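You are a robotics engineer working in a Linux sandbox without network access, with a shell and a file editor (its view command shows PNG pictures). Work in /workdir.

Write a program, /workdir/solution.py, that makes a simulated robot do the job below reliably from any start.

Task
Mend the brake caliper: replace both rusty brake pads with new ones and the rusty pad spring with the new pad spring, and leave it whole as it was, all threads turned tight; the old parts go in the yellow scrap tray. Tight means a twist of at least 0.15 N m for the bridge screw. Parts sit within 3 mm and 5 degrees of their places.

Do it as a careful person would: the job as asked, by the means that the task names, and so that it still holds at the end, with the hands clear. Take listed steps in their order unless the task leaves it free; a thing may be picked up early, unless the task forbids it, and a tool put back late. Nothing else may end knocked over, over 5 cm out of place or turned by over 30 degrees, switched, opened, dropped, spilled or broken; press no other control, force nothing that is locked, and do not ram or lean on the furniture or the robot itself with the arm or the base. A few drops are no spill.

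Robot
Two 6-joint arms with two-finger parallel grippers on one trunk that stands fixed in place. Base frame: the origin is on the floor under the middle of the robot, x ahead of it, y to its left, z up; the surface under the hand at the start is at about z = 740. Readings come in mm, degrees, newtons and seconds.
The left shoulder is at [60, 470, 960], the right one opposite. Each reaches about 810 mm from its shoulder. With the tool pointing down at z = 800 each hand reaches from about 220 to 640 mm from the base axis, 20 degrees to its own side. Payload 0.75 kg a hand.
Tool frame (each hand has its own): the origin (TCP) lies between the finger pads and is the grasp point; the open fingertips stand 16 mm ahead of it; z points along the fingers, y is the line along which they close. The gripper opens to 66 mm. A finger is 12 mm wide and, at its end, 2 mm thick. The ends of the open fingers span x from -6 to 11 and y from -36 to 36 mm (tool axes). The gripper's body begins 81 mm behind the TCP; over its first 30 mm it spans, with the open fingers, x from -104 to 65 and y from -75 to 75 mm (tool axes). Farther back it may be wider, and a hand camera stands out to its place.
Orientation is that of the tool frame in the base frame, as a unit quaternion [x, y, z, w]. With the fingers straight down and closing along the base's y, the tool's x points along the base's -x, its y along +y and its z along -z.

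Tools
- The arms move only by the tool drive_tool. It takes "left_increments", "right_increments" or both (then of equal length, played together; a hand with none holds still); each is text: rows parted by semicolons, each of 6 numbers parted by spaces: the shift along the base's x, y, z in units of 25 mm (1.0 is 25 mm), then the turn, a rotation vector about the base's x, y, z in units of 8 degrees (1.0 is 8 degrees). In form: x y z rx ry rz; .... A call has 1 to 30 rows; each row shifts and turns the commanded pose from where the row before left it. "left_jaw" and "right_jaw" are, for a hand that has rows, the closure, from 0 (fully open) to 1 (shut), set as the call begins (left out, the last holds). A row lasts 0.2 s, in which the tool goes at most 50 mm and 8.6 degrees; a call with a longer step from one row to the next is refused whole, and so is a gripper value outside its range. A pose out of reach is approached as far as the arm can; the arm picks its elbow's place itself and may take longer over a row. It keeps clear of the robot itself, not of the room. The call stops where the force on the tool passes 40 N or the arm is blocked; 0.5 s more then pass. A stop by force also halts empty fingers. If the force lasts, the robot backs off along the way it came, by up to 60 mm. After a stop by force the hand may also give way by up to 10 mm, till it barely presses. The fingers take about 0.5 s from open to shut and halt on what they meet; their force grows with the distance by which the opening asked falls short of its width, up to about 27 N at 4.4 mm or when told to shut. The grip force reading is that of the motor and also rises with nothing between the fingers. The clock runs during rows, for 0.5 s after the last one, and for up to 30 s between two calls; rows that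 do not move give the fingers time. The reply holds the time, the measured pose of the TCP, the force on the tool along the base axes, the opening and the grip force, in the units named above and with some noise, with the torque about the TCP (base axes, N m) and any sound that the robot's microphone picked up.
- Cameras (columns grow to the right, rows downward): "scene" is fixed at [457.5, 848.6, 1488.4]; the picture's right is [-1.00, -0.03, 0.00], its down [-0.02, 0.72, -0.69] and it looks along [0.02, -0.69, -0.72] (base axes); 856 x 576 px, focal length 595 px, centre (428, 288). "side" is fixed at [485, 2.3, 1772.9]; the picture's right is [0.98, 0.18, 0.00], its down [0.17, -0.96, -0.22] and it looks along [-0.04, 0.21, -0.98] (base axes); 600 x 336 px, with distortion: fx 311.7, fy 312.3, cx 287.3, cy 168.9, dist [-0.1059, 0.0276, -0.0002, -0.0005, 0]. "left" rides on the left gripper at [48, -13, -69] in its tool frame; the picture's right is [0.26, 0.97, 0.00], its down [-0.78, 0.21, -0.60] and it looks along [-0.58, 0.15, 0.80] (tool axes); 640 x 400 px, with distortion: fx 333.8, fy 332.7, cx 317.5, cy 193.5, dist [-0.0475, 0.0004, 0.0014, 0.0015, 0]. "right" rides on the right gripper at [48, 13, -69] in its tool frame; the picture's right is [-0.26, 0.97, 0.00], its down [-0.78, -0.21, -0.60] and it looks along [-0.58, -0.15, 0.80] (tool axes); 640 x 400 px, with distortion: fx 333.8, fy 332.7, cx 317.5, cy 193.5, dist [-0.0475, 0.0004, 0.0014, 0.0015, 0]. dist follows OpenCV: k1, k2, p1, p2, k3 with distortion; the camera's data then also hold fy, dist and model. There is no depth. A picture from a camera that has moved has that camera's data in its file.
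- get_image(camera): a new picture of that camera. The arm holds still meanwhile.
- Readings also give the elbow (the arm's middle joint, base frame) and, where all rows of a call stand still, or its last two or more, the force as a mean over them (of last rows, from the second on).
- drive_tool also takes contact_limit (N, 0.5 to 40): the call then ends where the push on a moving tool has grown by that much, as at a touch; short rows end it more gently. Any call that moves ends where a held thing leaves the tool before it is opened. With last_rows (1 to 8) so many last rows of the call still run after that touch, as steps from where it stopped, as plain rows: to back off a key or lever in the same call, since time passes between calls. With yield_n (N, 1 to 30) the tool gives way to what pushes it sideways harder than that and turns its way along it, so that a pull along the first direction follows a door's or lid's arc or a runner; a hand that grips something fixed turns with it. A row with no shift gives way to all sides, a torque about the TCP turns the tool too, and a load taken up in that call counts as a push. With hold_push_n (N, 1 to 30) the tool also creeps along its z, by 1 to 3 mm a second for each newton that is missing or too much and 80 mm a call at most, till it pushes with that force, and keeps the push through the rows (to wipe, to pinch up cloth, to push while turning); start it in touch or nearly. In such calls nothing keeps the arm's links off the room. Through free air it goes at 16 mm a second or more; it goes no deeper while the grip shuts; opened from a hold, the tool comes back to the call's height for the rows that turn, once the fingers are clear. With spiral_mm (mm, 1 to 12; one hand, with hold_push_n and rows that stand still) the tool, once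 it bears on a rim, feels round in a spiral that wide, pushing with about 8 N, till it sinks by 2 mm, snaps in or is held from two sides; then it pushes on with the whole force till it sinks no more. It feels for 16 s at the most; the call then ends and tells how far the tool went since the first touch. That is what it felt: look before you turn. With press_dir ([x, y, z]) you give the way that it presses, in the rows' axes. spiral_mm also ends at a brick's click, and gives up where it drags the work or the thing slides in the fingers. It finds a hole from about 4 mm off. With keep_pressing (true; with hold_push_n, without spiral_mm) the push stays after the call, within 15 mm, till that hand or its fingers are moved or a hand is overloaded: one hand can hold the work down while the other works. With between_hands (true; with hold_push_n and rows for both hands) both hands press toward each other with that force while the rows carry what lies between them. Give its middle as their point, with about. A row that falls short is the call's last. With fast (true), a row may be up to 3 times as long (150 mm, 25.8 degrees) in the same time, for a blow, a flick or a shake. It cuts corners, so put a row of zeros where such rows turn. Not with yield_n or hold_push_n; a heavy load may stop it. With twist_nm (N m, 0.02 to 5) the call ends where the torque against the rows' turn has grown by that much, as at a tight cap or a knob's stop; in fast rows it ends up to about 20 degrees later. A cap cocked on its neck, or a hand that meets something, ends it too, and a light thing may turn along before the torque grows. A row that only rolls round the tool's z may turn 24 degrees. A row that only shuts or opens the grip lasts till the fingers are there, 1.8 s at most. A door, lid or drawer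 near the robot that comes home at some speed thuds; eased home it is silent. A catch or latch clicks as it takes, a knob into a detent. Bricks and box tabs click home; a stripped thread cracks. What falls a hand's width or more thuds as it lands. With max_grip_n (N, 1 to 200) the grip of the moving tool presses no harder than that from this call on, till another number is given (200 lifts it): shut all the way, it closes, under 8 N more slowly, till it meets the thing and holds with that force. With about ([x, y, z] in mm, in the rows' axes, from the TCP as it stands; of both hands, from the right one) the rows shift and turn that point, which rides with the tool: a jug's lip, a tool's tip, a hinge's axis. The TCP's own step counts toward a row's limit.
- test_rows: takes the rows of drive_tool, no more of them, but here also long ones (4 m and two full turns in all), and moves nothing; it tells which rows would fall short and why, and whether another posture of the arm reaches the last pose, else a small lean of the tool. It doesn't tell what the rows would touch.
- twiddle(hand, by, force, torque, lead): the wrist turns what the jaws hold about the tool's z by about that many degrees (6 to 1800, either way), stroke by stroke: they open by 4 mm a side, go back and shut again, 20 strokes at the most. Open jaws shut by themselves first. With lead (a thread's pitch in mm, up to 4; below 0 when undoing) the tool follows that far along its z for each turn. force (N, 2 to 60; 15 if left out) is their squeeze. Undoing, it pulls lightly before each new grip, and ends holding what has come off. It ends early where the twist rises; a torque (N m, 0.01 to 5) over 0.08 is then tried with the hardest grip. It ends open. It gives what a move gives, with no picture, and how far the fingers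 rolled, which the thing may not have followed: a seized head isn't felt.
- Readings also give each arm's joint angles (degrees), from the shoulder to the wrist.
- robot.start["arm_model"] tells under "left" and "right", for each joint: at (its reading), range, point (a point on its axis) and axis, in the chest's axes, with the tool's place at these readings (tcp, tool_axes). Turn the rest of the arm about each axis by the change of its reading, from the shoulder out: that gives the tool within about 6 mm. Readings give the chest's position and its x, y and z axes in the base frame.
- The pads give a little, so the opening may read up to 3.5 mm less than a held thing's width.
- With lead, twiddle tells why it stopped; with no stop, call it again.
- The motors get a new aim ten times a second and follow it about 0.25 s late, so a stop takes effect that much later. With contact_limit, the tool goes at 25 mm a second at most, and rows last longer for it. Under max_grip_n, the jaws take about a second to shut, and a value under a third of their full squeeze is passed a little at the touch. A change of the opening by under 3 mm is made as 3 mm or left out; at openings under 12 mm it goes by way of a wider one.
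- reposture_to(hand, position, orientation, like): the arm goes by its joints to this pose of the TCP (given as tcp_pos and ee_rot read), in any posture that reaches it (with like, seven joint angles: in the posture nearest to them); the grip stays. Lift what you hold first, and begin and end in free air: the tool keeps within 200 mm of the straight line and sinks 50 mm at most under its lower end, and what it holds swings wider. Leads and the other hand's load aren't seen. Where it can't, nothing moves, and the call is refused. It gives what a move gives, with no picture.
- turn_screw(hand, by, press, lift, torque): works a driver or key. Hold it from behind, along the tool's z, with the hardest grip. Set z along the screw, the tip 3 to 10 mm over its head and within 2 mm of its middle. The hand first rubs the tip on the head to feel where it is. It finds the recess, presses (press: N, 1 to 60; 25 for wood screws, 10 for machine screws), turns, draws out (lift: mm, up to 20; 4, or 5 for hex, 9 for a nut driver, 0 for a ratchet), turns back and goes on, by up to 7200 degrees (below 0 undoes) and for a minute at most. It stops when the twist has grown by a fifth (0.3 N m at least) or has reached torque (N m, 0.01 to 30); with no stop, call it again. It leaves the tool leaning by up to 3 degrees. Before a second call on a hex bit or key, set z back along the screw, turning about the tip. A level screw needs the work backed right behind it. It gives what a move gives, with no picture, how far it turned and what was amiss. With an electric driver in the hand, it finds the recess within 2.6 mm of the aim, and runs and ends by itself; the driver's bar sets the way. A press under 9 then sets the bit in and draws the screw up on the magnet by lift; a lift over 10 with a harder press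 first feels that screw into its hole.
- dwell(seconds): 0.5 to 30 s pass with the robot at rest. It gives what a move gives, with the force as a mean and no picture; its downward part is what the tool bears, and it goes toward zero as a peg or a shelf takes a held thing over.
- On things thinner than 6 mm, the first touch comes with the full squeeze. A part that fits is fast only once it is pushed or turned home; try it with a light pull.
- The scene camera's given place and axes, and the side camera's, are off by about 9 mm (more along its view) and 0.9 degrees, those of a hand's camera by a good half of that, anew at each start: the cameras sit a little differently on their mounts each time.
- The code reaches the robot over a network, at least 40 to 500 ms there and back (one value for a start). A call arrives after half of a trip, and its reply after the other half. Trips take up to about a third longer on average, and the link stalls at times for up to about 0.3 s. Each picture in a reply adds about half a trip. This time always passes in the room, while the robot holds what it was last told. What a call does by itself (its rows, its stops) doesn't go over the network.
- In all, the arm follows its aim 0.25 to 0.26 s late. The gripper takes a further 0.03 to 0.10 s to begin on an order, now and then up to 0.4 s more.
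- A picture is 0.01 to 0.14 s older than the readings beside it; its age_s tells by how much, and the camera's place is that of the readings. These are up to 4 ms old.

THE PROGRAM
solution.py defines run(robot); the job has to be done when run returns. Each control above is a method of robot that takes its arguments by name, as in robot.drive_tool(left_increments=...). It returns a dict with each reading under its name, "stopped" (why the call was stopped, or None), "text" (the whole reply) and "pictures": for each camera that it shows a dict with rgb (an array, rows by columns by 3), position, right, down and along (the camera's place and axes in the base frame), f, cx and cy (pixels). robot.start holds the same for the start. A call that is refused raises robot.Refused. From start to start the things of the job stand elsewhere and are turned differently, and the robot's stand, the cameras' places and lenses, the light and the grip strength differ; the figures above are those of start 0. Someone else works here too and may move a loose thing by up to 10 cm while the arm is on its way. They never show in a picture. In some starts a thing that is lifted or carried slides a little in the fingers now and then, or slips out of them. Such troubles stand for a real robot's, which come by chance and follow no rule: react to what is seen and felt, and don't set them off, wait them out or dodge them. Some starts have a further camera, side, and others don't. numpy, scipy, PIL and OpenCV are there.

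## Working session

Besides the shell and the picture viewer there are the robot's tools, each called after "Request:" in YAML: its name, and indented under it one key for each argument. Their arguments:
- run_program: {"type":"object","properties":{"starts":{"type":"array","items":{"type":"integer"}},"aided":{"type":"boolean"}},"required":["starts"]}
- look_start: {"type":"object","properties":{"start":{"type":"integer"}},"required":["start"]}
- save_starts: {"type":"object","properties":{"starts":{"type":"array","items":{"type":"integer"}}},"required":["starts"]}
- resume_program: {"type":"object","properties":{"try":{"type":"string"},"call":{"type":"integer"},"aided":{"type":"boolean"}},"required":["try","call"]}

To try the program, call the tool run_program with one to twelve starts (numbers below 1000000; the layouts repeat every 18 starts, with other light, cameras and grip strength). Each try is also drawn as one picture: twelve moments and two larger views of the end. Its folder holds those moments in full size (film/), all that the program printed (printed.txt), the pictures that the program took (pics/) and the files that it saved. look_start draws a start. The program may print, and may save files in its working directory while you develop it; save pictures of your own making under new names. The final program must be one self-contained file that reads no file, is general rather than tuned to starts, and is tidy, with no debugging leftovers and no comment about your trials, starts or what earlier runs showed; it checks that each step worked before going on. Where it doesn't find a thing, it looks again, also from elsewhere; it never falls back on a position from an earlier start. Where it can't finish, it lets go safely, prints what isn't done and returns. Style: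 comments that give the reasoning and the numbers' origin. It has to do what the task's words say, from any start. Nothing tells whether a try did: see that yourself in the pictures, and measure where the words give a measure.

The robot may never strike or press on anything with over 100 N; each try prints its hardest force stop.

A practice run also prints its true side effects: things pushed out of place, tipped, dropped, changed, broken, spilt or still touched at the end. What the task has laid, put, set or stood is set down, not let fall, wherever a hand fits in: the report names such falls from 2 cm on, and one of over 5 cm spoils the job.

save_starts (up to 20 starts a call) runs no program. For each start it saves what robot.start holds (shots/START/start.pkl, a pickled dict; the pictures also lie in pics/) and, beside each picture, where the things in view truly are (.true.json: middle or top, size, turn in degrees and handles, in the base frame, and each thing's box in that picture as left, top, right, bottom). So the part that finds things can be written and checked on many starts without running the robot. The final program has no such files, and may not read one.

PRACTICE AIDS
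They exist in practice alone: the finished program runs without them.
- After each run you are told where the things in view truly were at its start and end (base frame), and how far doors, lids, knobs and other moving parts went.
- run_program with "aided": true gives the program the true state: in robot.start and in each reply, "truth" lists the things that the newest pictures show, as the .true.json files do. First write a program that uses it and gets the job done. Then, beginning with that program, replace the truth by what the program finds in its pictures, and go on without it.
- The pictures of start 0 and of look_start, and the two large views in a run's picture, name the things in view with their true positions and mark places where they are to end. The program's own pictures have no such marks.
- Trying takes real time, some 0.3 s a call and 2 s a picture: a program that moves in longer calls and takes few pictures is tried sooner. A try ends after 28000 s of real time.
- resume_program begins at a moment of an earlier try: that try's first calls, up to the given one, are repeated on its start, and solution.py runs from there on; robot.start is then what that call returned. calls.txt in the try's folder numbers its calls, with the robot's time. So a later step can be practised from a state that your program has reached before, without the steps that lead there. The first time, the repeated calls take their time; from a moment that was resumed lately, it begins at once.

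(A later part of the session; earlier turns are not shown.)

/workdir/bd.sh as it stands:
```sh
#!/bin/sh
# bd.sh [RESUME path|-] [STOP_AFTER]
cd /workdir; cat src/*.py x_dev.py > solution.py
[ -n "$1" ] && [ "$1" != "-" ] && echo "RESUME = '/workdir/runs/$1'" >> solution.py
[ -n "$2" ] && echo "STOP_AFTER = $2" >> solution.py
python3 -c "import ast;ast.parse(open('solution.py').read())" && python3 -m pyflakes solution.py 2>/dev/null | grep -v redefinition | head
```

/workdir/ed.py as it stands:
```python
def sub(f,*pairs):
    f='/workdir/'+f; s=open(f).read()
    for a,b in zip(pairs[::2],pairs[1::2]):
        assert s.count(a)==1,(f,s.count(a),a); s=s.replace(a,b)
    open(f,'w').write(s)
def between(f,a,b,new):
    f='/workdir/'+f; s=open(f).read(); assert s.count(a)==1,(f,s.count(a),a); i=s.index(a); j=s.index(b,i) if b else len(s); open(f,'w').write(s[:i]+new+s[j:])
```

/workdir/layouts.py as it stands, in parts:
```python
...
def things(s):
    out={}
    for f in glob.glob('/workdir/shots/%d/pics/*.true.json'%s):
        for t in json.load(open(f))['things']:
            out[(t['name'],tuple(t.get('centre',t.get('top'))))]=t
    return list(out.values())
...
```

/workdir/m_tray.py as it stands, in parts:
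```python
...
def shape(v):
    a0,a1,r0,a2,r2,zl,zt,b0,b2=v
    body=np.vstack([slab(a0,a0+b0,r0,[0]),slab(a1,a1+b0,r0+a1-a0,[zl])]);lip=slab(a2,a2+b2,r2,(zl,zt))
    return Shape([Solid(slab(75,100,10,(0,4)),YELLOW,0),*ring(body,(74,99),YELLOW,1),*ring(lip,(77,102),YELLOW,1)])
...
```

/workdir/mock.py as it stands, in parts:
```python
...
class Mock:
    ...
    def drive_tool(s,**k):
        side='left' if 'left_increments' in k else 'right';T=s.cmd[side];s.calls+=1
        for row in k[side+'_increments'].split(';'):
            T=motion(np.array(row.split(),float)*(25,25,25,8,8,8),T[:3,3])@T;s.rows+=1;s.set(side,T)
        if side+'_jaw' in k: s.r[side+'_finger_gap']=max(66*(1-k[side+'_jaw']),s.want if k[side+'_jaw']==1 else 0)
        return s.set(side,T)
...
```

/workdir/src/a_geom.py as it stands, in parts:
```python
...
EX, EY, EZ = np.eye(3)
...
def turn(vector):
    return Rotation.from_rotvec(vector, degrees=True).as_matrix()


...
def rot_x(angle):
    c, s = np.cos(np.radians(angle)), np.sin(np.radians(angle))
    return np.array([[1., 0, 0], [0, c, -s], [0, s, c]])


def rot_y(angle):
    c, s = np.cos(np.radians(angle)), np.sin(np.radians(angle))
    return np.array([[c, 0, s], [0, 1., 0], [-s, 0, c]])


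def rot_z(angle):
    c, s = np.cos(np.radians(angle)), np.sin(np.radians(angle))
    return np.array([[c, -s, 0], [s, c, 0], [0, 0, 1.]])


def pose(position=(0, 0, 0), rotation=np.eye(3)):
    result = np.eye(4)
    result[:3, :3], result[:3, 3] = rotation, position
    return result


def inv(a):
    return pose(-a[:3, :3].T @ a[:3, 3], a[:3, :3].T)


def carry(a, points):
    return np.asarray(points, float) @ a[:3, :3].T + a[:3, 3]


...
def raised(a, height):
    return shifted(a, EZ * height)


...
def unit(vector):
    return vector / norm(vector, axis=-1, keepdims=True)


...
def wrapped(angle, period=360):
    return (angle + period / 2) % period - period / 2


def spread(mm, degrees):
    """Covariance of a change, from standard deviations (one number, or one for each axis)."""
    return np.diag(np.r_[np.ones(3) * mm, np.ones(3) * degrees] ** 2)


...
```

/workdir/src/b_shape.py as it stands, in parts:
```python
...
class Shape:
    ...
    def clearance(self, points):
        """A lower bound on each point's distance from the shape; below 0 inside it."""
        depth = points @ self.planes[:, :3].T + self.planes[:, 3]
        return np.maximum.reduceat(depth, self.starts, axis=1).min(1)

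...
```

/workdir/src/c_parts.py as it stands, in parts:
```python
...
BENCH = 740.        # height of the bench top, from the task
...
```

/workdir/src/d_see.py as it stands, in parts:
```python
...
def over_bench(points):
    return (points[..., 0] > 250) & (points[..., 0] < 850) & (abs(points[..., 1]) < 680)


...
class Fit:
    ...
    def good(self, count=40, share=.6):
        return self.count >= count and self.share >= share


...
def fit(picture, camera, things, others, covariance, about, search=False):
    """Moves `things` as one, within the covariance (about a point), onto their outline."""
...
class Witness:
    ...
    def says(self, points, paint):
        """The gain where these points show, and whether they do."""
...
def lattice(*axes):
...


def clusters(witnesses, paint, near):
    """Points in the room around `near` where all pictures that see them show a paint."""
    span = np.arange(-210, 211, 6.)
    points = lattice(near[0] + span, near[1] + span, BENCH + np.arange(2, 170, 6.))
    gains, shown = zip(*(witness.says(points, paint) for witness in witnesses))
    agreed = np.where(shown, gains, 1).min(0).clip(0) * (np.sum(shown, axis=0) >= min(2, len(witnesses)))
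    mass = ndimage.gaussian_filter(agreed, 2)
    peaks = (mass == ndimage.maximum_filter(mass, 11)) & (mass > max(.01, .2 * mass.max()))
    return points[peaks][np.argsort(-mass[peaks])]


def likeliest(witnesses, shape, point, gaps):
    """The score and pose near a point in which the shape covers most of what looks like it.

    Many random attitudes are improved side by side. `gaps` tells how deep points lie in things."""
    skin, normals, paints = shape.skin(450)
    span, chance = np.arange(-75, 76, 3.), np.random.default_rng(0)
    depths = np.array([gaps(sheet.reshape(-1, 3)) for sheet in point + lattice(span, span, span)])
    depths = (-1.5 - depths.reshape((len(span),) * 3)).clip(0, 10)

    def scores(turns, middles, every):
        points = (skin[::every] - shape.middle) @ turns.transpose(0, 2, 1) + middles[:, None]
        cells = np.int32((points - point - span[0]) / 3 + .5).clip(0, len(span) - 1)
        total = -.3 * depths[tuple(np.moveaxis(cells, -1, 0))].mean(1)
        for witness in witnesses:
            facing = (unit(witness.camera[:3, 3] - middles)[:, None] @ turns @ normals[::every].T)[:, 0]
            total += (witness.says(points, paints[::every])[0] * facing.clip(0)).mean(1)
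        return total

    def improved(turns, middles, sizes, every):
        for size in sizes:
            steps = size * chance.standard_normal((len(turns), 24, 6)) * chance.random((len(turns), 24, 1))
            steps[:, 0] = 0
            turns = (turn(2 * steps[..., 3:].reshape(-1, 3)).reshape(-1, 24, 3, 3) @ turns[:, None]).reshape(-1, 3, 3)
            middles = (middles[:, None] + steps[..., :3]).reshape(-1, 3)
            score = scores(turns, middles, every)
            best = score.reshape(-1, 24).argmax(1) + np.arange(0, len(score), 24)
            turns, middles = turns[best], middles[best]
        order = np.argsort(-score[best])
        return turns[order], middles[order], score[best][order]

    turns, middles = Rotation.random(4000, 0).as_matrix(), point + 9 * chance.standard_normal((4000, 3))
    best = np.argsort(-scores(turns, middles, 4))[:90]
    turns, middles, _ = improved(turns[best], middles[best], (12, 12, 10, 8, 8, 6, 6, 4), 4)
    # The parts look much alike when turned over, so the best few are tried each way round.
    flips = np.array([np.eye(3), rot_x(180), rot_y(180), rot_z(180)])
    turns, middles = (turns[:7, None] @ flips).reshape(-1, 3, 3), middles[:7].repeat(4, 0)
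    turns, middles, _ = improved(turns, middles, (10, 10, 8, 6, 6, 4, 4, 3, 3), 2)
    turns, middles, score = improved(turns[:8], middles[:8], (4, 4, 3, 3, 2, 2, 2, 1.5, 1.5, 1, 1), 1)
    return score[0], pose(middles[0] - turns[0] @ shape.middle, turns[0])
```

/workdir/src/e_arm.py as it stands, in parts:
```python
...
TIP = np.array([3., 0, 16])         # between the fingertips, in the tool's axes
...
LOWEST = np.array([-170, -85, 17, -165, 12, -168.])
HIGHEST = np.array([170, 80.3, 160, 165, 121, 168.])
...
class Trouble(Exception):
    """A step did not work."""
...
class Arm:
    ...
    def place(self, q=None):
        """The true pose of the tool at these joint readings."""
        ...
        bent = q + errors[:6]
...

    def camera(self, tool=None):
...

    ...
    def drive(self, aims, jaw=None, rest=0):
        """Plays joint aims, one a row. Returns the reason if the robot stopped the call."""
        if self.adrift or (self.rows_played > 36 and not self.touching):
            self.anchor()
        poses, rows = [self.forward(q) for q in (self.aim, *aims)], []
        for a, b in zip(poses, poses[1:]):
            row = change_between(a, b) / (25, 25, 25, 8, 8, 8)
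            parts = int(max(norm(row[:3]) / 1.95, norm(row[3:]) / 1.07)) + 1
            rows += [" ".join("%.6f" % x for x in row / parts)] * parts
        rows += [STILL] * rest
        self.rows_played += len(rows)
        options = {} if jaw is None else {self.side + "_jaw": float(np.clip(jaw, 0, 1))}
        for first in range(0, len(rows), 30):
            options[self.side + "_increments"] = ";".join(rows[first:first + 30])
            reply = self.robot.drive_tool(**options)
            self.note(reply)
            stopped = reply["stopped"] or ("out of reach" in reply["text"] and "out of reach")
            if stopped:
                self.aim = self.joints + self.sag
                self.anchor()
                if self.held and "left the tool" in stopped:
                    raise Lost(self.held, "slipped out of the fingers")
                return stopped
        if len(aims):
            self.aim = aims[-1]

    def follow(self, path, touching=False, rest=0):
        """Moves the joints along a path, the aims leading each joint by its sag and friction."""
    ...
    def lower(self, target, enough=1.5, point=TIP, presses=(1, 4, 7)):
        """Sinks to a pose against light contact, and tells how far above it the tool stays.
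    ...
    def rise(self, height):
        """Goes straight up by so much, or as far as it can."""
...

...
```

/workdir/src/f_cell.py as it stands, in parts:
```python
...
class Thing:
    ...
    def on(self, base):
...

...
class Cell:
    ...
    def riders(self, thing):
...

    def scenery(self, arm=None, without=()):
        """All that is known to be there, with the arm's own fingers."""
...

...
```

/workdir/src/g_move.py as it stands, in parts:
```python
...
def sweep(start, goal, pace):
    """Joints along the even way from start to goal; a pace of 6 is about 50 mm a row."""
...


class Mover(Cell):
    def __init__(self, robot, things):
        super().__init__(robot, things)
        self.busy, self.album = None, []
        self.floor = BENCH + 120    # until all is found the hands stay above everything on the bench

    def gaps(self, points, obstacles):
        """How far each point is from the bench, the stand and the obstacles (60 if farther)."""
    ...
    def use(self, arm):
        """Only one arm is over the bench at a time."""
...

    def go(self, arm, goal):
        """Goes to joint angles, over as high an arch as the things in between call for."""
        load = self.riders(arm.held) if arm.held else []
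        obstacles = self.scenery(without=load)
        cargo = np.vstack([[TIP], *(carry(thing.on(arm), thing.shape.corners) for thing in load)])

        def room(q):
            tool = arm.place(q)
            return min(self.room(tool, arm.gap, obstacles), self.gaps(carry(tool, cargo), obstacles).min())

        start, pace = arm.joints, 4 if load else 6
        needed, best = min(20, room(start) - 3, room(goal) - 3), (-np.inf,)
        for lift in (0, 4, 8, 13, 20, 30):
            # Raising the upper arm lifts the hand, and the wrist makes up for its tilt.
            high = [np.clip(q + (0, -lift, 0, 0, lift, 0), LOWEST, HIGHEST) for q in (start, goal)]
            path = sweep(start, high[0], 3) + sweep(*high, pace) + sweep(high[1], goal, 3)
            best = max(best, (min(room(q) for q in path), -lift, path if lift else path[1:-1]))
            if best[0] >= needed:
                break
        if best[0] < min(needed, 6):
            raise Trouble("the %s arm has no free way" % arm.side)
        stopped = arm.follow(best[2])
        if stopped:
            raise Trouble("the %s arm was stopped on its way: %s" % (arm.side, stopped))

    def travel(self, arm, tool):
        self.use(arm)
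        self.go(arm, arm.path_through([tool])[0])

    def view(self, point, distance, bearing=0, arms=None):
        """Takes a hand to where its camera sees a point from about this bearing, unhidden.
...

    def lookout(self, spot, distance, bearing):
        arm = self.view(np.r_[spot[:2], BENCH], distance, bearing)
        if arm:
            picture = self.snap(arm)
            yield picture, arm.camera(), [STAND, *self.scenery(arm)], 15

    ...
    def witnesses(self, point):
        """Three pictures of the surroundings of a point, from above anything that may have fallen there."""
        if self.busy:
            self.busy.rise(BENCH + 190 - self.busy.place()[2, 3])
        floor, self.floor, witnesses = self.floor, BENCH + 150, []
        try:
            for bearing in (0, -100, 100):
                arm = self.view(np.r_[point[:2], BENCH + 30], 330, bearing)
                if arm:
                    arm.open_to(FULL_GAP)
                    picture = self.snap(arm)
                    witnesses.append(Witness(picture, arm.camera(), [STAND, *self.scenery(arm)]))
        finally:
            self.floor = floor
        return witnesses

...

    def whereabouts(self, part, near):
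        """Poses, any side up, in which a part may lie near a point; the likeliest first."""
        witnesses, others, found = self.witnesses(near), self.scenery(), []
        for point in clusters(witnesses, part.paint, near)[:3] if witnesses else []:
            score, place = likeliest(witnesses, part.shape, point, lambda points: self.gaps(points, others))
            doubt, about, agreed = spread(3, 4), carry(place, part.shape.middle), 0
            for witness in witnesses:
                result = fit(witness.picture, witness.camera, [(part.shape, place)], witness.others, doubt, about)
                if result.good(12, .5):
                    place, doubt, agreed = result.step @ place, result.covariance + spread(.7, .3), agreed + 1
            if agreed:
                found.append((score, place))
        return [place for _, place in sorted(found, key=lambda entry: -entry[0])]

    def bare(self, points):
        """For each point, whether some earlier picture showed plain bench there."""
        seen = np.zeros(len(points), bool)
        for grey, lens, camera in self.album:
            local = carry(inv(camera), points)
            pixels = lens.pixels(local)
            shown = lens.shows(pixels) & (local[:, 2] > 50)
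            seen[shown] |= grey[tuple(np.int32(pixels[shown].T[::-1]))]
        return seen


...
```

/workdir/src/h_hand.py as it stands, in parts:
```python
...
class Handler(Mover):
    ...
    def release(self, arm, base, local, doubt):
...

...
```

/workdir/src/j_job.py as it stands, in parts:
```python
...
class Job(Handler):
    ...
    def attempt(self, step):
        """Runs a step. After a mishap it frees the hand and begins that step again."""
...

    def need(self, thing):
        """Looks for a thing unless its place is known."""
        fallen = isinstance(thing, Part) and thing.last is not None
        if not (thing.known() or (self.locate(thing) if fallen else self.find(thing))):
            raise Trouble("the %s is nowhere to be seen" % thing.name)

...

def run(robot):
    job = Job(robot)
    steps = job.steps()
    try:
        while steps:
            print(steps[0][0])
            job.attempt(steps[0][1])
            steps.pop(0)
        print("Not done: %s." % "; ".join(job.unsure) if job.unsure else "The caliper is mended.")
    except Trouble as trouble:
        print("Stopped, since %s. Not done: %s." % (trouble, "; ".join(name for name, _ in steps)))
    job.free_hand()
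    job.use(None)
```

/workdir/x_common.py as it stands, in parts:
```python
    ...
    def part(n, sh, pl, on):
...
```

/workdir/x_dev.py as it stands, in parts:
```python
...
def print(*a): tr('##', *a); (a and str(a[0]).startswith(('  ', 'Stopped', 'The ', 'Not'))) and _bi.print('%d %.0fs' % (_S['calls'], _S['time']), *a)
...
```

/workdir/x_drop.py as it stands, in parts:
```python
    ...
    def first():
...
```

```bash
cd /workdir && cat > /tmp/e1.py <<'EOF'
import sys; sys.path.insert(0,'/workdir')
from ed import *
between('src/g_move.py','    def go(self, arm, goal):','    def travel(self, arm, tool):','''    def way(self, arm, goal):
        """Joints along as low an arch to a goal as the things in between allow; None if none does."""
        load = self.riders(arm.held) if arm.held else []
        obstacles = self.scenery(without=load)
        cargo = np.vstack([[TIP], *(carry(thing.on(arm), thing.shape.corners) for thing in load)])

        def room(q):
            tool = arm.place(q)
            return min(self.room(tool, arm.gap, obstacles), self.gaps(carry(tool, cargo), obstacles).min())

        start, pace = arm.joints, 4 if load else 6
        needed, best = min(20, room(start) - 3, room(goal) - 3), (-np.inf,)
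        for lift in (0, 4, 8, 13, 20, 30):
            # Raising the upper arm lifts the hand, and the wrist makes up for its tilt.
            high = [np.clip(q + (0, -lift, 0, 0, lift, 0), LOWEST, HIGHEST) for q in (start, goal)]
            path = sweep(start, high[0], 3) + sweep(*high, pace) + sweep(high[1], goal, 3)
            best = max(best, (min(room(q) for q in path), -lift, path if lift else path[1:-1]))
            if best[0] >= needed:
                break
        return best[2] if best[0] >= min(needed, 6) else None

    def go(self, arm, goal):
        """Goes to joint angles; a hand that is hemmed in first rises straight up."""
        for _ in range(3):
            path = self.way(arm, goal)
            if path:
                stopped = arm.follow(path)
                if stopped:
                    raise Trouble("the %s arm was stopped on its way: %s" % (arm.side, stopped))
                return
            arm.rise(35)
        raise Trouble("the %s arm has no free way" % arm.side)

''')
sub('src/g_move.py',
'''    def lookout(self, spot, distance, bearing):
        arm = self.view(np.r_[spot[:2], BENCH], distance, bearing)
''','''    def top_at(self, spot):
        """The point over a spot on the bench that is level with the known things around it."""
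        column = np.r_[spot[:2], BENCH] + np.outer(np.arange(0, 150, 5), EZ)
        near = [shape.clearance(carry(inv(place), column)) < 20 for shape, place in self.scenery()]
        return column[max([0, *(np.flatnonzero(np.any(near, axis=0)) - 3)])]

    def lookout(self, spot, distance, bearing):
        arm = self.view(self.top_at(spot), distance, bearing)
''',
'''        floor, self.floor, witnesses = self.floor, BENCH + 150, []
        try:
            for bearing in (0, -100, 100):
                arm = self.view(np.r_[point[:2], BENCH + 30], 330, bearing)
''','''        floor, self.floor, witnesses = self.floor, BENCH + 150, []
        self.searches += 1      # each search looks from other sides than the one before
        try:
            for bearing in np.array([0, -100, 100]) + wrapped(27 * self.searches, 70):
                arm = self.view(np.maximum(self.top_at(point), (-np.inf, -np.inf, BENCH + 30)), 330, bearing)
''',
'''        self.busy, self.album = None, []
''','''        self.busy, self.album, self.searches = None, [], 0
''')
sub('src/d_see.py',
'''    Many random attitudes are improved side by side. `gaps` tells how deep points lie in things."""''',
'''    Many random attitudes are improved side by side. `gaps` tells how far points are from other
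    things; the shape can neither lie in those nor float."""''',
'''    depths = np.array([gaps(sheet.reshape(-1, 3)) for sheet in point + lattice(span, span, span)])
    depths = (-1.5 - depths.reshape((len(span),) * 3)).clip(0, 10)
''','''    room = np.array([gaps(sheet.reshape(-1, 3)).reshape(len(span), -1) for sheet in point + lattice(span, span, span)])
''',
'''        total = -.3 * depths[tuple(np.moveaxis(cells, -1, 0))].mean(1)
''','''        apart = room[tuple(np.moveaxis(cells, -1, 0))]
        total = -.3 * (-1.5 - apart).clip(0, 10).mean(1) - .006 * (apart.min(1) - 3).clip(0, 15)
''',
'''    turns, middles = (turns[:7, None] @ flips).reshape(-1, 3, 3), middles[:7].repeat(4, 0)
''','''    origins = (middles - turns @ shape.middle)[:7].repeat(4, 0)
    turns = (turns[:7, None] @ flips).reshape(-1, 3, 3)
    middles = origins + turns @ shape.middle
''')
EOF
python3 /tmp/e1.py && ./bd.sh && cat dev.py | head -30 && python3 wv.py 028_start1:3 028_start1:4 028_start1:5 028_start1:2 028_start9:2 028_start4:1 028_start9:0 028_start1:1
```

```text
import glob,pickle,json,os,sys,time
import numpy as np
np.set_printoptions(precision=2,suppress=True,linewidth=200)
def load(names=None):
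    g={}
    for f in sorted(glob.glob('/workdir/src/*.py')):
        if names is None or os.path.basename(f)[0] in names: exec(compile(open(f).read(),f,'exec'),g)
    return g
globals().update({k:v for k,v in load().items() if not k.startswith('__')})
from mont import mont
from zoom import zoom
def overlay(pic,cam,things,others=(),s=2,crop=None,gamma=.8,):
    im=(255*(pic.rgb[...,::-1]/255.)**gamma).astype(np.uint8)
    im=cv2.resize(im,None,fx=s,fy=s,interpolation=cv2.INTER_CUBIC)
    l=Outline(pic,cam,things,others,most=1000)
    if len(l.points):
        o,w=l.edges(4); ok=((abs(o)<1.2)&(w>.2)).any(1)
        for p,k in zip(l.pixels,ok): cv2.circle(im,tuple(np.int32(((p+.5)*s-.5)*16)),14,(0,255,0) if k else (255,0,255),-1,cv2.LINE_AA,4)
    if crop: x,y,w,h=[int(c*s) for c in crop]; im=im[y:y+h,x:x+w]
    return im
def tool_of(r,h): return pose(r[h+'_tcp_pos'],Rotation.from_quat(r[h+'_ee_rot']).as_matrix())
028_start1:3 11s true ([456.0, -2.0, 746.0], 180) clusters [[247.0, 97.0, 790.0], [463.0, -5.0, 742.0], [427.0, -65.0, 754.0]] found [([457.0, -5.0, 757.0], [0.01, 0.01, 1.0]), ([457.0, -5.0, 757.0], [0.02, 0.01, 1.0]), ([246.0, 105.0, 789.0], [-0.61, -0.79, -0.09])]
028_start1:4 10s true ([456.0, -2.0, 746.0], 180) clusters [[439.0, -12.0, 742.0], [247.0, -138.0, 820.0], [259.0, -42.0, 904.0]] found [([457.0, -6.0, 757.0], [0.03, -0.0, 1.0])]
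028_start1:5 10s true ([456.0, -2.0, 746.0], 180) clusters [[439.0, -12.0, 742.0], [259.0, -48.0, 904.0], [247.0, -162.0, 820.0]] found [([457.0, -6.0, 757.0], [0.02, 0.0, 1.0])]
028_start1:2 10s true ([596.0, -138.0, 746.0], 0) clusters [[802.0, 25.0, 904.0], [598.0, -149.0, 742.0], [802.0, -83.0, 856.0]] found [([596.0, -141.0, 747.0], [-0.01, -0.02, 1.0]), ([805.0, -79.0, 849.0], [0.91, -0.35, -0.24])]
028_start9:2 7s true ([350.0, -173.0, 746.0], 0) clusters [[342.0, -181.0, 742.0], [144.0, -151.0, 904.0]] found [([345.0, -175.0, 746.0], [0.0, 0.01, 1.0])]
028_start4:1 10s true ([457.0, -212.0, 759.0], 17) clusters [[473.0, -209.0, 754.0], [245.0, -335.0, 790.0], [617.0, -431.0, 814.0]] found [([462.0, -214.0, 759.0], [-0.16, -0.24, 0.96])]
028_start9:0 2s true ([364.0, -231.0, 748.0], 92) clusters [[375.0, -242.0, 742.0]] found [([359.0, -232.0, 747.0], [-1.0, 0.04, -0.04])]
028_start1:1 2s true ([371.0, -315.0, 749.0], 93) clusters [[372.0, -314.0, 742.0]] found [([369.0, -319.0, 748.0], [-1.0, -0.06, -0.04])]
```

```bash
cd /workdir && O=-g python3 wv.py 028_start1:3 028_start1:4 | cut -c1-50
```

```text
028_start1:3 10s true ([456.0, -2.0, 746.0], 180) 
028_start1:4 9s true ([456.0, -2.0, 746.0], 180) c
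```

View /workdir/v/wv.png

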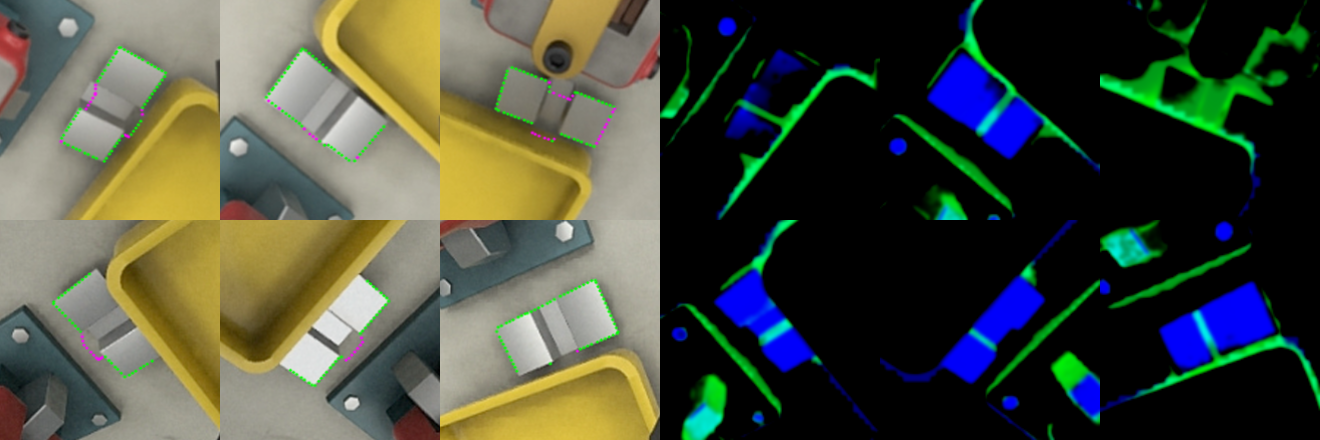

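```bash
cd /workdir && cat > /tmp/e1.py <<'EOF'
import sys; sys.path.insert(0,'/workdir')
from ed import *
between('src/d_see.py','def likeliest(',None,'''def likeliest(witnesses, shape, point, gaps):
    """The poses near a point in which the shape covers most of what looks like it, with their scores.

    Many random attitudes are improved side by side. `gaps` tells how far points are from other
    things; the shape can neither lie in those nor float over them."""
    skin, normals, paints = shape.skin(450)
    span, chance = np.arange(-75, 76, 3.), np.random.default_rng(0)
    room = np.array([gaps(sheet.reshape(-1, 3)).reshape(len(span), -1) for sheet in point + lattice(span, span, span)])
    sunk = (-1.5 - room).clip(0, 10)
    aloft = (span - np.maximum.accumulate(np.where(room < 0, span, -100), axis=2) - 4.5).clip(0, 15)

    def scores(turns, middles, every):
        points = (skin[::every] - shape.middle) @ turns.transpose(0, 2, 1) + middles[:, None]
        cells = tuple(np.moveaxis(np.int32((points - point - span[0]) / 3 + .5).clip(0, len(span) - 1), -1, 0))
        total = -.3 * sunk[cells].mean(1) - .006 * aloft[cells].min(1)
        for witness in witnesses:
            facing = (unit(witness.camera[:3, 3] - middles)[:, None] @ turns @ normals[::every].T)[:, 0]
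            total += (witness.says(points, paints[::every])[0] * facing.clip(0)).mean(1)
        return total

    def improved(turns, middles, sizes, every):
        for size in sizes:
            steps = size * chance.standard_normal((len(turns), 24, 6)) * chance.random((len(turns), 24, 1))
            steps[:, 0] = 0
            turns = (turn(2 * steps[..., 3:].reshape(-1, 3)).reshape(-1, 24, 3, 3) @ turns[:, None]).reshape(-1, 3, 3)
            middles = (middles[:, None] + steps[..., :3]).reshape(-1, 3)
            score = scores(turns, middles, every)
            best = score.reshape(-1, 24).argmax(1) + np.arange(0, len(score), 24)
            turns, middles = turns[best], middles[best]
        order = np.argsort(-score[best])
        return turns[order], middles[order], score[best][order]

    turns, middles = Rotation.random(4000, 0).as_matrix(), point + 9 * chance.standard_normal((4000, 3))
    best = np.argsort(-scores(turns, middles, 4))[:90]
    turns, middles, _ = improved(turns[best], middles[best], (12, 12, 10, 8, 8, 6, 6, 4), 4)
    # The parts look much alike when turned over, so the best few are tried each way round.
    flips = np.array([np.eye(3), rot_x(180), rot_y(180), rot_z(180)])
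    origins = (middles - turns @ shape.middle)[:7].repeat(4, 0)
    turns = (turns[:7, None] @ flips).reshape(-1, 3, 3)
    turns, middles, _ = improved(turns, origins + turns @ shape.middle, (10, 10, 8, 6, 6, 4, 4, 3, 3), 2)
    alike = np.einsum("aij,bij->ab", turns, turns) > 1 + 2 * np.cos(np.radians(25))
    best = np.flatnonzero(~np.tril(alike, -1).any(1))[:6]
    turns, middles, score = improved(turns[best], middles[best], (4, 4, 3, 3, 2, 2, 2, 1.5, 1.5, 1, 1), 1)
    return [(score[k], pose(middles[k] - turns[k] @ shape.middle, turns[k]))
            for k in range(len(score)) if score[k] > .75 * score[0]]
''')
between('src/g_move.py','    def whereabouts(self, part, near):','    def bare(self, points):','''    def whereabouts(self, part, near):
        """Poses, any side up, in which a part may lie near a point; the likeliest first."""
        witnesses, others, found = self.witnesses(near), self.scenery(), []

        def checked(score, place):
            doubt, about, shares = spread(3, 4), carry(place, part.shape.middle), []
            for witness in witnesses:
                result = fit(witness.picture, witness.camera, [(part.shape, place)], witness.others, doubt, about)
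                shares.append(result.share * result.good(12, .5))
                if shares[-1]:
                    place, doubt = result.step @ place, result.covariance + spread(.7, .3)
            return score * np.mean(shares), place

        for point in clusters(witnesses, part.paint, near)[:3] if witnesses else []:
            guesses = likeliest(witnesses, part.shape, point, lambda points: self.gaps(points, others))
            found += sorted((checked(*guess) for guess in guesses), key=lambda entry: -entry[0])[:1]
        return [place for worth, place in sorted(found, key=lambda entry: -entry[0]) if worth > 0]

''')
sub('src/d_see.py','''    return points[peaks][np.argsort(-mass[peaks])]''','''    peaks &= over_bench(points)
    return points[peaks][np.argsort(-mass[peaks])]''')
EOF
python3 /tmp/e1.py && ./bd.sh && python3 wv.py 028_start1:3 028_start1:4 028_start1:5 028_start1:2 028_start9:2 028_start4:1 028_start9:0 028_start1:1 028_start4:0
```

```text
028_start1:3 5s true ([456.0, -2.0, 746.0], 180) clusters [[463.0, -5.0, 742.0], [427.0, -65.0, 754.0]] found [([457.0, -6.0, 746.0], [-0.0, 0.0, -1.0]), ([457.0, -5.0, 746.0], [0.01, 0.0, -1.0])]
028_start1:4 4s true ([456.0, -2.0, 746.0], 180) clusters [[439.0, -12.0, 742.0], [259.0, -42.0, 904.0]] found [([457.0, -6.0, 746.0], [-0.01, 0.0, -1.0])]
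028_start1:5 5s true ([456.0, -2.0, 746.0], 180) clusters [[439.0, -12.0, 742.0], [259.0, -48.0, 904.0]] found [([457.0, -6.0, 745.0], [-0.01, 0.0, -1.0])]
028_start1:2 7s true ([596.0, -138.0, 746.0], 0) clusters [[802.0, 25.0, 904.0], [598.0, -149.0, 742.0], [802.0, -83.0, 856.0]] found [([596.0, -141.0, 747.0], [0.01, 0.02, 1.0]), ([813.0, -81.0, 853.0], [-0.28, -0.69, 0.67])]
028_start9:2 2s true ([350.0, -173.0, 746.0], 0) clusters [[342.0, -181.0, 742.0]] found [([345.0, -175.0, 746.0], [0.0, 0.01, 1.0])]
028_start4:1 5s true ([457.0, -212.0, 759.0], 17) clusters [[473.0, -209.0, 754.0], [617.0, -431.0, 814.0]] found [([462.0, -214.0, 759.0], [0.16, 0.24, 0.96])]
028_start9:0 2s true ([364.0, -231.0, 748.0], 92) clusters [[375.0, -242.0, 742.0]] found [([359.0, -232.0, 747.0], [-1.0, 0.04, -0.04])]
028_start1:1 2s true ([371.0, -315.0, 749.0], 93) clusters [[372.0, -314.0, 742.0]] found [([369.0, -319.0, 748.0], [-1.0, -0.06, -0.05])]
028_start4:0 2s true ([395.0, -211.0, 747.0], 90) clusters [[403.0, -204.0, 742.0]] found [([401.0, -213.0, 746.0], [-1.0, 0.02, -0.01])]
```

```bash
cd /workdir && cat > /tmp/e1.py <<'EOF'
import sys; sys.path.insert(0,'/workdir')
from ed import *
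between('src/j_job.py','def run(robot):',None,'''def run(robot):
    job = Job(robot)
    steps = job.steps()
    try:
        while steps:
            print(steps[0][0])
            job.attempt(steps[0][1])
            steps.pop(0)
        print("Not done: %s." % "; ".join(job.unsure) if job.unsure else "The caliper is mended.")
    except Trouble as trouble:
        print("Stopped, since %s. Not done: %s." % (trouble, "; ".join(name for name, _ in steps)))
    job.withdraw()
''')
sub('src/j_job.py','''    def need(self, thing):
''','''    def let_down(self):
        """The last resort for a held part: straight down onto whatever is below, and let go."""
        arm = self.busy
        if arm and arm.held:
            for _ in range(25):
                if arm.lower(raised(arm.place(), -12), 6, presses=(2,)) > 6:
                    break
            self.release(arm, None, arm.held.place(), spread(5, 5))

    def withdraw(self):
        """Leaves the hands empty and clear of the work, however the job has ended."""
        for action in (self.free_hand, self.let_down, lambda: self.use(None)):
            try:
                action()
            except Trouble as trouble:
                print("  %s" % trouble)

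    def need(self, thing):
''')
sub('src/e_arm.py','''            reply = self.robot.drive_tool(**options)
''','''            try:
                reply = self.robot.drive_tool(**options)
            except self.robot.Refused as refusal:
                self.adrift = True
                raise Trouble("a move was refused: %s" % refusal) from refusal
''')
EOF
python3 /tmp/e1.py && ./bd.sh
```

```text
(no output)
```

Request:
run_program:
  starts: [0,2,15,6,7,17]
  aided: true

```text
start 0: the program ran to its end; ended at 1996 s after 1122 calls; force stops 0; side effects: none; picture: runs/029_start0/film.png
truly, at the start (base frame, mm): new brake pad middle [498.0, -110.0, 776.0], turned -90.0 degrees; new brake pad middle [552.0, -110.0, 776.0], turned -90.0 degrees; new pad spring middle [417.0, -27.0, 746.0], turned 41.0 degrees; pad bridge middle [475.0, 150.0, 844.0], turned -90.0 degrees; bridge screw middle [475.0, 206.0, 843.0], turned -90.0 degrees; bridge screw middle [475.0, 94.0, 843.0], turned -90.0 degrees; rusty brake pad middle [456.0, 150.0, 816.0], turned -90.0 degrees; rusty brake pad middle [493.0, 150.0, 816.0], turned 90.0 degrees; rusty pad spring middle [475.0, 150.0, 836.0], turned -90.0 degrees; scrap top [485.0, 430.0, 744.0], turned -88.0 degrees; green t-handle hex key middle [320.0, -164.0, 800.0], turned -180.0 degrees; yellow scrap tray middle [485.0, 430.0, 760.0], turned -88.0 degrees
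truly, at the end (base frame, mm): new brake pad middle [376.0, 76.0, 772.0], turned 90.0 degrees; new brake pad middle [457.0, 150.0, 816.0], turned -90.0 degrees; new pad spring middle [417.0, -27.0, 746.0], turned 41.0 degrees; pad bridge middle [332.0, 268.0, 748.0], turned -51.0 degrees; bridge screw middle [296.0, 312.0, 757.0], turned 98.0 degrees; bridge screw middle [366.0, 225.0, 757.0], turned 75.0 degrees; rusty brake pad middle [536.0, 396.0, 776.0], turned -88.0 degrees; rusty brake pad middle [470.0, 465.0, 776.0], turned 172.0 degrees; rusty pad spring middle [456.0, 392.0, 750.0], turned -108.0 degrees; scrap top [485.0, 430.0, 744.0], turned -88.0 degrees; green t-handle hex key middle [320.0, -164.0, 800.0], turned -180.0 degrees; yellow scrap tray middle [485.0, 430.0, 760.0], turned -88.0 degrees
482 1015s   the new pad does not go into the caliper; trying again
636 1266s   the new pad does not go into the caliper; trying again
704 1366s   the new pad does not go into the caliper; trying again
764 1460s   the new pad does not go into the caliper; trying again
843 1570s   the new pad does not go into the caliper; trying again
910 1673s   the new pad does not go into the caliper; trying again
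981 1770s   the new pad does not go into the caliper; trying again
1043 1862s   the new pad does not go into the caliper; trying again
1110 1965s Stopped, since the new pad does not go into the caliper. Not done: fit the second new pad; fit the new spring; put the bridge back; drop the first screw into its hole; drop the second screw into its hole; tighten the first screw; tighten the second screw.
calls 1122 pics 209 sim 1996s real 988s cpu 110s

start 2: the program ran to its end; ended at 2673 s after 1320 calls; force stops 0; side effects: none; picture: runs/029_start2/film.png
truly, at the start (base frame, mm): new brake pad middle [498.0, -210.0, 776.0], turned -90.0 degrees; new brake pad middle [552.0, -210.0, 776.0], turned -90.0 degrees; new pad spring middle [699.0, -262.0, 746.0], turned -103.0 degrees; pad bridge middle [475.0, 50.0, 844.0], turned -90.0 degrees; bridge screw middle [475.0, 106.0, 843.0], turned -90.0 degrees; bridge screw middle [475.0, -6.0, 843.0], turned -90.0 degrees; rusty brake pad middle [456.0, 50.0, 816.0], turned -90.0 degrees; rusty brake pad middle [494.0, 50.0, 816.0], turned 90.0 degrees; rusty pad spring middle [475.0, 50.0, 836.0], turned -90.0 degrees; scrap top [485.0, 330.0, 744.0], turned -88.0 degrees; yellow scrap tray middle [485.0, 330.0, 760.0], turned -88.0 degrees; green t-handle hex key middle [320.0, -264.0, 800.0], turned -180.0 degrees
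truly, at the end (base frame, mm): new brake pad middle [418.0, -105.0, 772.0], turned 151.0 degrees; new brake pad middle [457.0, 49.0, 816.0], turned -90.0 degrees; new pad spring middle [699.0, -262.0, 746.0], turned -103.0 degrees; pad bridge middle [347.0, 271.0, 748.0], turned -69.0 degrees; bridge screw middle [326.0, 325.0, 756.0], turned -5.0 degrees; bridge screw middle [366.0, 220.0, 757.0], turned 108.0 degrees; rusty brake pad middle [502.0, 385.0, 776.0], turned 52.0 degrees; rusty brake pad middle [438.0, 292.0, 776.0], turned -88.0 degrees; rusty pad spring middle [519.0, 310.0, 750.0], turned -108.0 degrees; scrap top [485.0, 330.0, 744.0], turned -88.0 degrees; green t-handle hex key middle [320.0, -264.0, 800.0], turned -180.0 degrees; yellow scrap tray middle [485.0, 330.0, 760.0], turned -88.0 degrees
603 1291s   the new pad does not go into the caliper; trying again
751 1588s   the new pad does not go into the caliper; trying again
819 1716s   the new pad does not go into the caliper; trying again
894 1846s   the new pad does not go into the caliper; trying again
970 1992s   the new pad does not go into the caliper; trying again
1070 2190s   the new pad does not go into the caliper; trying again
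1149 2329s   the new pad does not go into the caliper; trying again
1236 2508s   the left arm cannot reach [506.  36. 907.]; trying again
1304 2617s Stopped, since the new pad does not go into the caliper. Not done: fit the second new pad; fit the new spring; put the bridge back; drop the first screw into its hole; drop the second screw into its hole; tighten the first screw; tighten the second screw.
calls 1320 pics 217 sim 2673s real 1283s cpu 148s

start 15: the program ran to its end; ended at 1962 s after 1066 calls; force stops 0; side effects: none; picture: runs/029_start15/film.png
truly, at the start (base frame, mm): new brake pad middle [548.0, -160.0, 776.0], turned -90.0 degrees; new brake pad middle [602.0, -160.0, 776.0], turned -90.0 degrees; new pad spring middle [456.0, -286.0, 746.0], turned 57.0 degrees; pad bridge middle [525.0, 100.0, 844.0], turned -90.0 degrees; bridge screw middle [525.0, 156.0, 843.0], turned -90.0 degrees; bridge screw middle [525.0, 44.0, 843.0], turned -90.0 degrees; rusty brake pad middle [506.0, 100.0, 816.0], turned -90.0 degrees; rusty brake pad middle [544.0, 100.0, 816.0], turned 90.0 degrees; rusty pad spring middle [525.0, 100.0, 836.0], turned -90.0 degrees; scrap top [535.0, 380.0, 744.0], turned -88.0 degrees; green t-handle hex key middle [370.0, -214.0, 800.0], turned -180.0 degrees
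truly, at the end (base frame, mm): new brake pad middle [397.0, 101.0, 772.0], turned -10.0 degrees; new brake pad middle [602.0, -160.0, 776.0], turned -90.0 degrees; new pad spring middle [456.0, -286.0, 746.0], turned 57.0 degrees; pad bridge middle [392.0, 301.0, 748.0], turned 111.0 degrees; bridge screw middle [413.0, 247.0, 756.0], turned -132.0 degrees; bridge screw middle [371.0, 354.0, 757.0], turned -73.0 degrees; rusty brake pad middle [583.0, 416.0, 776.0], turned -88.0 degrees; rusty brake pad middle [504.0, 432.0, 776.0], turned 53.0 degrees; rusty pad spring middle [507.0, 341.0, 750.0], turned -108.0 degrees; scrap top [535.0, 380.0, 744.0], turned -88.0 degrees; green t-handle hex key middle [370.0, -214.0, 800.0], turned -180.0 degrees; yellow scrap tray middle [535.0, 380.0, 760.0], turned -88.0 degrees
589 1158s   the new pad does not go into the caliper; trying again
655 1274s   the new pad does not go into the caliper; trying again
725 1387s   the new pad does not go into the caliper; trying again
791 1495s   the new pad does not go into the caliper; trying again
848 1590s   the left arm cannot reach [508.  88. 917.]; trying again
913 1696s   the new pad does not go into the caliper; trying again
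983 1812s   the new pad does not go into the caliper; trying again
1053 1922s Stopped, since the new pad does not go into the caliper. Not done: fit the first new pad; fit the second new pad; fit the new spring; put the bridge back; drop the first screw into its hole; drop the second screw into its hole; tighten the first screw; tighten the second screw.
calls 1066 pics 179 sim 1962s real 1013s cpu 113s

start 6: the program ran to its end; ended at 2020 s after 1117 calls; force stops 0; side effects: none; picture: runs/029_start6/film.png
truly, at the start (base frame, mm): new brake pad middle [498.0, -210.0, 776.0], turned -90.0 degrees; new brake pad middle [552.0, -210.0, 776.0], turned -90.0 degrees; new pad spring middle [417.0, -237.0, 746.0], turned 118.0 degrees; pad bridge middle [475.0, 50.0, 844.0], turned -90.0 degrees; bridge screw middle [475.0, 106.0, 843.0], turned -90.0 degrees; bridge screw middle [475.0, -6.0, 843.0], turned -90.0 degrees; rusty brake pad middle [456.0, 50.0, 816.0], turned -90.0 degrees; rusty brake pad middle [494.0, 50.0, 816.0], turned 90.0 degrees; rusty pad spring middle [475.0, 50.0, 836.0], turned -90.0 degrees; scrap top [485.0, 330.0, 744.0], turned -88.0 degrees; green t-handle hex key middle [320.0, -264.0, 800.0], turned -180.0 degrees; yellow scrap tray middle [485.0, 330.0, 760.0], turned -88.0 degrees; caliper leaflet middle [699.0, 202.0, 873.0], turned -87.0 degrees
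truly, at the end (base frame, mm): new brake pad middle [498.0, -210.0, 776.0], turned -90.0 degrees; new brake pad middle [357.0, 22.0, 772.0], turned -50.0 degrees; new pad spring middle [417.0, -237.0, 746.0], turned 118.0 degrees; pad bridge middle [353.0, 148.0, 748.0], turned -71.0 degrees; bridge screw middle [333.0, 202.0, 757.0], turned 27.0 degrees; bridge screw middle [371.0, 96.0, 757.0], turned -1.0 degrees; rusty brake pad middle [537.0, 296.0, 776.0], turned -87.0 degrees; rusty brake pad middle [453.0, 382.0, 776.0], turned 52.0 degrees; rusty pad spring middle [454.0, 289.0, 750.0], turned -108.0 degrees; scrap top [485.0, 330.0, 744.0], turned -88.0 degrees; green t-handle hex key middle [320.0, -264.0, 800.0], turned -180.0 degrees; yellow scrap tray middle [485.0, 330.0, 760.0], turned -88.0 degrees
612 1228s   the left arm cannot reach [452.  47. 916.]; trying again
684 1338s   the new pad does not go into the caliper; trying again
753 1446s   the new pad does not go into the caliper; trying again
820 1554s   the new pad does not go into the caliper; trying again
898 1670s   the new pad does not go into the caliper; trying again
961 1768s   the left arm cannot reach [449.  44. 928.]; trying again
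1031 1876s   the new pad does not go into the caliper; trying again
1106 1992s Stopped, since the new pad does not go into the caliper. Not done: fit the first new pad; fit the second new pad; fit the new spring; put the bridge back; drop the first screw into its hole; drop the second screw into its hole; tighten the first screw; tighten the second screw.
calls 1117 pics 180 sim 2020s real 1012s cpu 116s

start 7: the program ran to its end; ended at 2118 s after 1070 calls; force stops 0; side effects: none; picture: runs/029_start7/film.png
truly, at the start (base frame, mm): new brake pad middle [498.0, -210.0, 776.0], turned -90.0 degrees; new brake pad middle [552.0, -210.0, 776.0], turned -90.0 degrees; new pad spring middle [375.0, 91.0, 746.0], turned 59.0 degrees; pad bridge middle [475.0, 50.0, 844.0], turned -90.0 degrees; bridge screw middle [475.0, 106.0, 843.0], turned -90.0 degrees; bridge screw middle [475.0, -6.0, 843.0], turned -90.0 degrees; rusty brake pad middle [456.0, 50.0, 816.0], turned -90.0 degrees; rusty brake pad middle [494.0, 50.0, 816.0], turned 90.0 degrees; rusty pad spring middle [475.0, 50.0, 836.0], turned -90.0 degrees; scrap top [485.0, 330.0, 744.0], turned -88.0 degrees; green t-handle hex key middle [320.0, -264.0, 800.0], turned -180.0 degrees; yellow scrap tray middle [485.0, 330.0, 760.0], turned -88.0 degrees; caliper leaflet middle [729.0, -30.0, 873.0], turned -96.0 degrees
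truly, at the end (base frame, mm): new brake pad middle [498.0, -210.0, 776.0], turned -90.0 degrees; new brake pad middle [365.0, -28.0, 772.0], turned -91.0 degrees; new pad spring middle [375.0, 91.0, 746.0], turned 59.0 degrees; pad bridge middle [341.0, 252.0, 748.0], turned 110.0 degrees; bridge screw middle [358.0, 199.0, 756.0], turned -131.0 degrees; bridge screw middle [321.0, 305.0, 756.0], turned 84.0 degrees; rusty brake pad middle [536.0, 297.0, 776.0], turned -88.0 degrees; rusty brake pad middle [471.0, 293.0, 776.0], turned 12.0 degrees; rusty pad spring middle [453.0, 364.0, 750.0], turned -88.0 degrees; scrap top [485.0, 330.0, 744.0], turned -88.0 degrees; green t-handle hex key middle [320.0, -264.0, 800.0], turned -180.0 degrees; yellow scrap tray middle [485.0, 330.0, 760.0], turned -88.0 degrees
421 971s   the rusty spring slipped out of the fingers; trying again
615 1369s   the left arm cannot reach [457.  38. 922.]; trying again
683 1474s   the new pad does not go into the caliper; trying again
758 1588s   the new pad does not go into the caliper; trying again
785 1638s   the new pad slipped out of the fingers; trying again
855 1761s   the left arm cannot reach [459.  41. 917.]; trying again
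923 1867s   the new pad does not go into the caliper; trying again
990 1979s   the new pad does not go into the caliper; trying again
1058 2086s Stopped, since the new pad does not go into the caliper. Not done: fit the first new pad; fit the second new pad; fit the new spring; put the bridge back; drop the first screw into its hole; drop the second screw into its hole; tighten the first screw; tighten the second screw.
calls 1070 pics 181 sim 2118s real 1018s cpu 120s

start 17: the program ran to its end; ended at 1671 s after 988 calls; force stops 1, the hardest at 40 N; side effects: none; picture: runs/029_start17/film.png
truly, at the start (base frame, mm): new brake pad middle [498.0, -210.0, 776.0], turned -90.0 degrees; new brake pad middle [552.0, -210.0, 776.0], turned -90.0 degrees; new pad spring middle [707.0, -195.0, 746.0], turned 125.0 degrees; pad bridge middle [475.0, 50.0, 844.0], turned -90.0 degrees; bridge screw middle [475.0, 106.0, 843.0], turned -90.0 degrees; bridge screw middle [475.0, -6.0, 843.0], turned -90.0 degrees; rusty brake pad middle [456.0, 50.0, 816.0], turned -90.0 degrees; rusty brake pad middle [493.0, 50.0, 816.0], turned 90.0 degrees; rusty pad spring middle [475.0, 50.0, 836.0], turned -90.0 degrees; scrap top [485.0, 330.0, 744.0], turned -88.0 degrees; green t-handle hex key middle [320.0, -264.0, 800.0], turned -180.0 degrees; yellow scrap tray middle [485.0, 330.0, 760.0], turned -88.0 degrees
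truly, at the end (base frame, mm): new brake pad middle [370.0, 19.0, 772.0], turned -91.0 degrees; new brake pad middle [552.0, -210.0, 776.0], turned -90.0 degrees; new pad spring middle [707.0, -195.0, 746.0], turned 125.0 degrees; pad bridge middle [346.0, 224.0, 748.0], turned 109.0 degrees; bridge screw middle [363.0, 172.0, 756.0], turned -124.0 degrees; bridge screw middle [326.0, 278.0, 756.0], turned 131.0 degrees; rusty brake pad middle [502.0, 402.0, 776.0], turned -8.0 degrees; rusty brake pad middle [440.0, 293.0, 776.0], turned -88.0 degrees; rusty pad spring middle [517.0, 329.0, 750.0], turned -108.0 degrees; scrap top [485.0, 330.0, 744.0], turned -88.0 degrees; green t-handle hex key middle [320.0, -264.0, 800.0], turned -180.0 degrees; yellow scrap tray middle [485.0, 330.0, 760.0], turned -88.0 degrees
576 1109s   the new pad does not go into the caliper; trying again
646 1219s   the left arm cannot reach [454.  42. 927.]; trying again
715 1307s   the new pad does not go into the caliper; trying again
784 1394s   the new pad does not go into the caliper; trying again
848 1477s   the new pad does not go into the caliper; trying again
908 1554s   the left arm cannot reach [454.  43. 928.]; trying again
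911 1558s   the left arm was stopped on its way: stopped in row 4 (left hand): the force on the tool passed its limit at 40 N (the readings are from after the stop); the commanded pose is now the measured one; trying again
976 1641s Stopped, since the new pad does not go into the caliper. Not done: fit the first new pad; fit the second new pad; fit the new spring; put the bridge back; drop the first screw into its hole; drop the second screw into its hole; tighten the first screw; tighten the second screw.
calls 988 pics 165 sim 1671s real 830s cpu 99s
```

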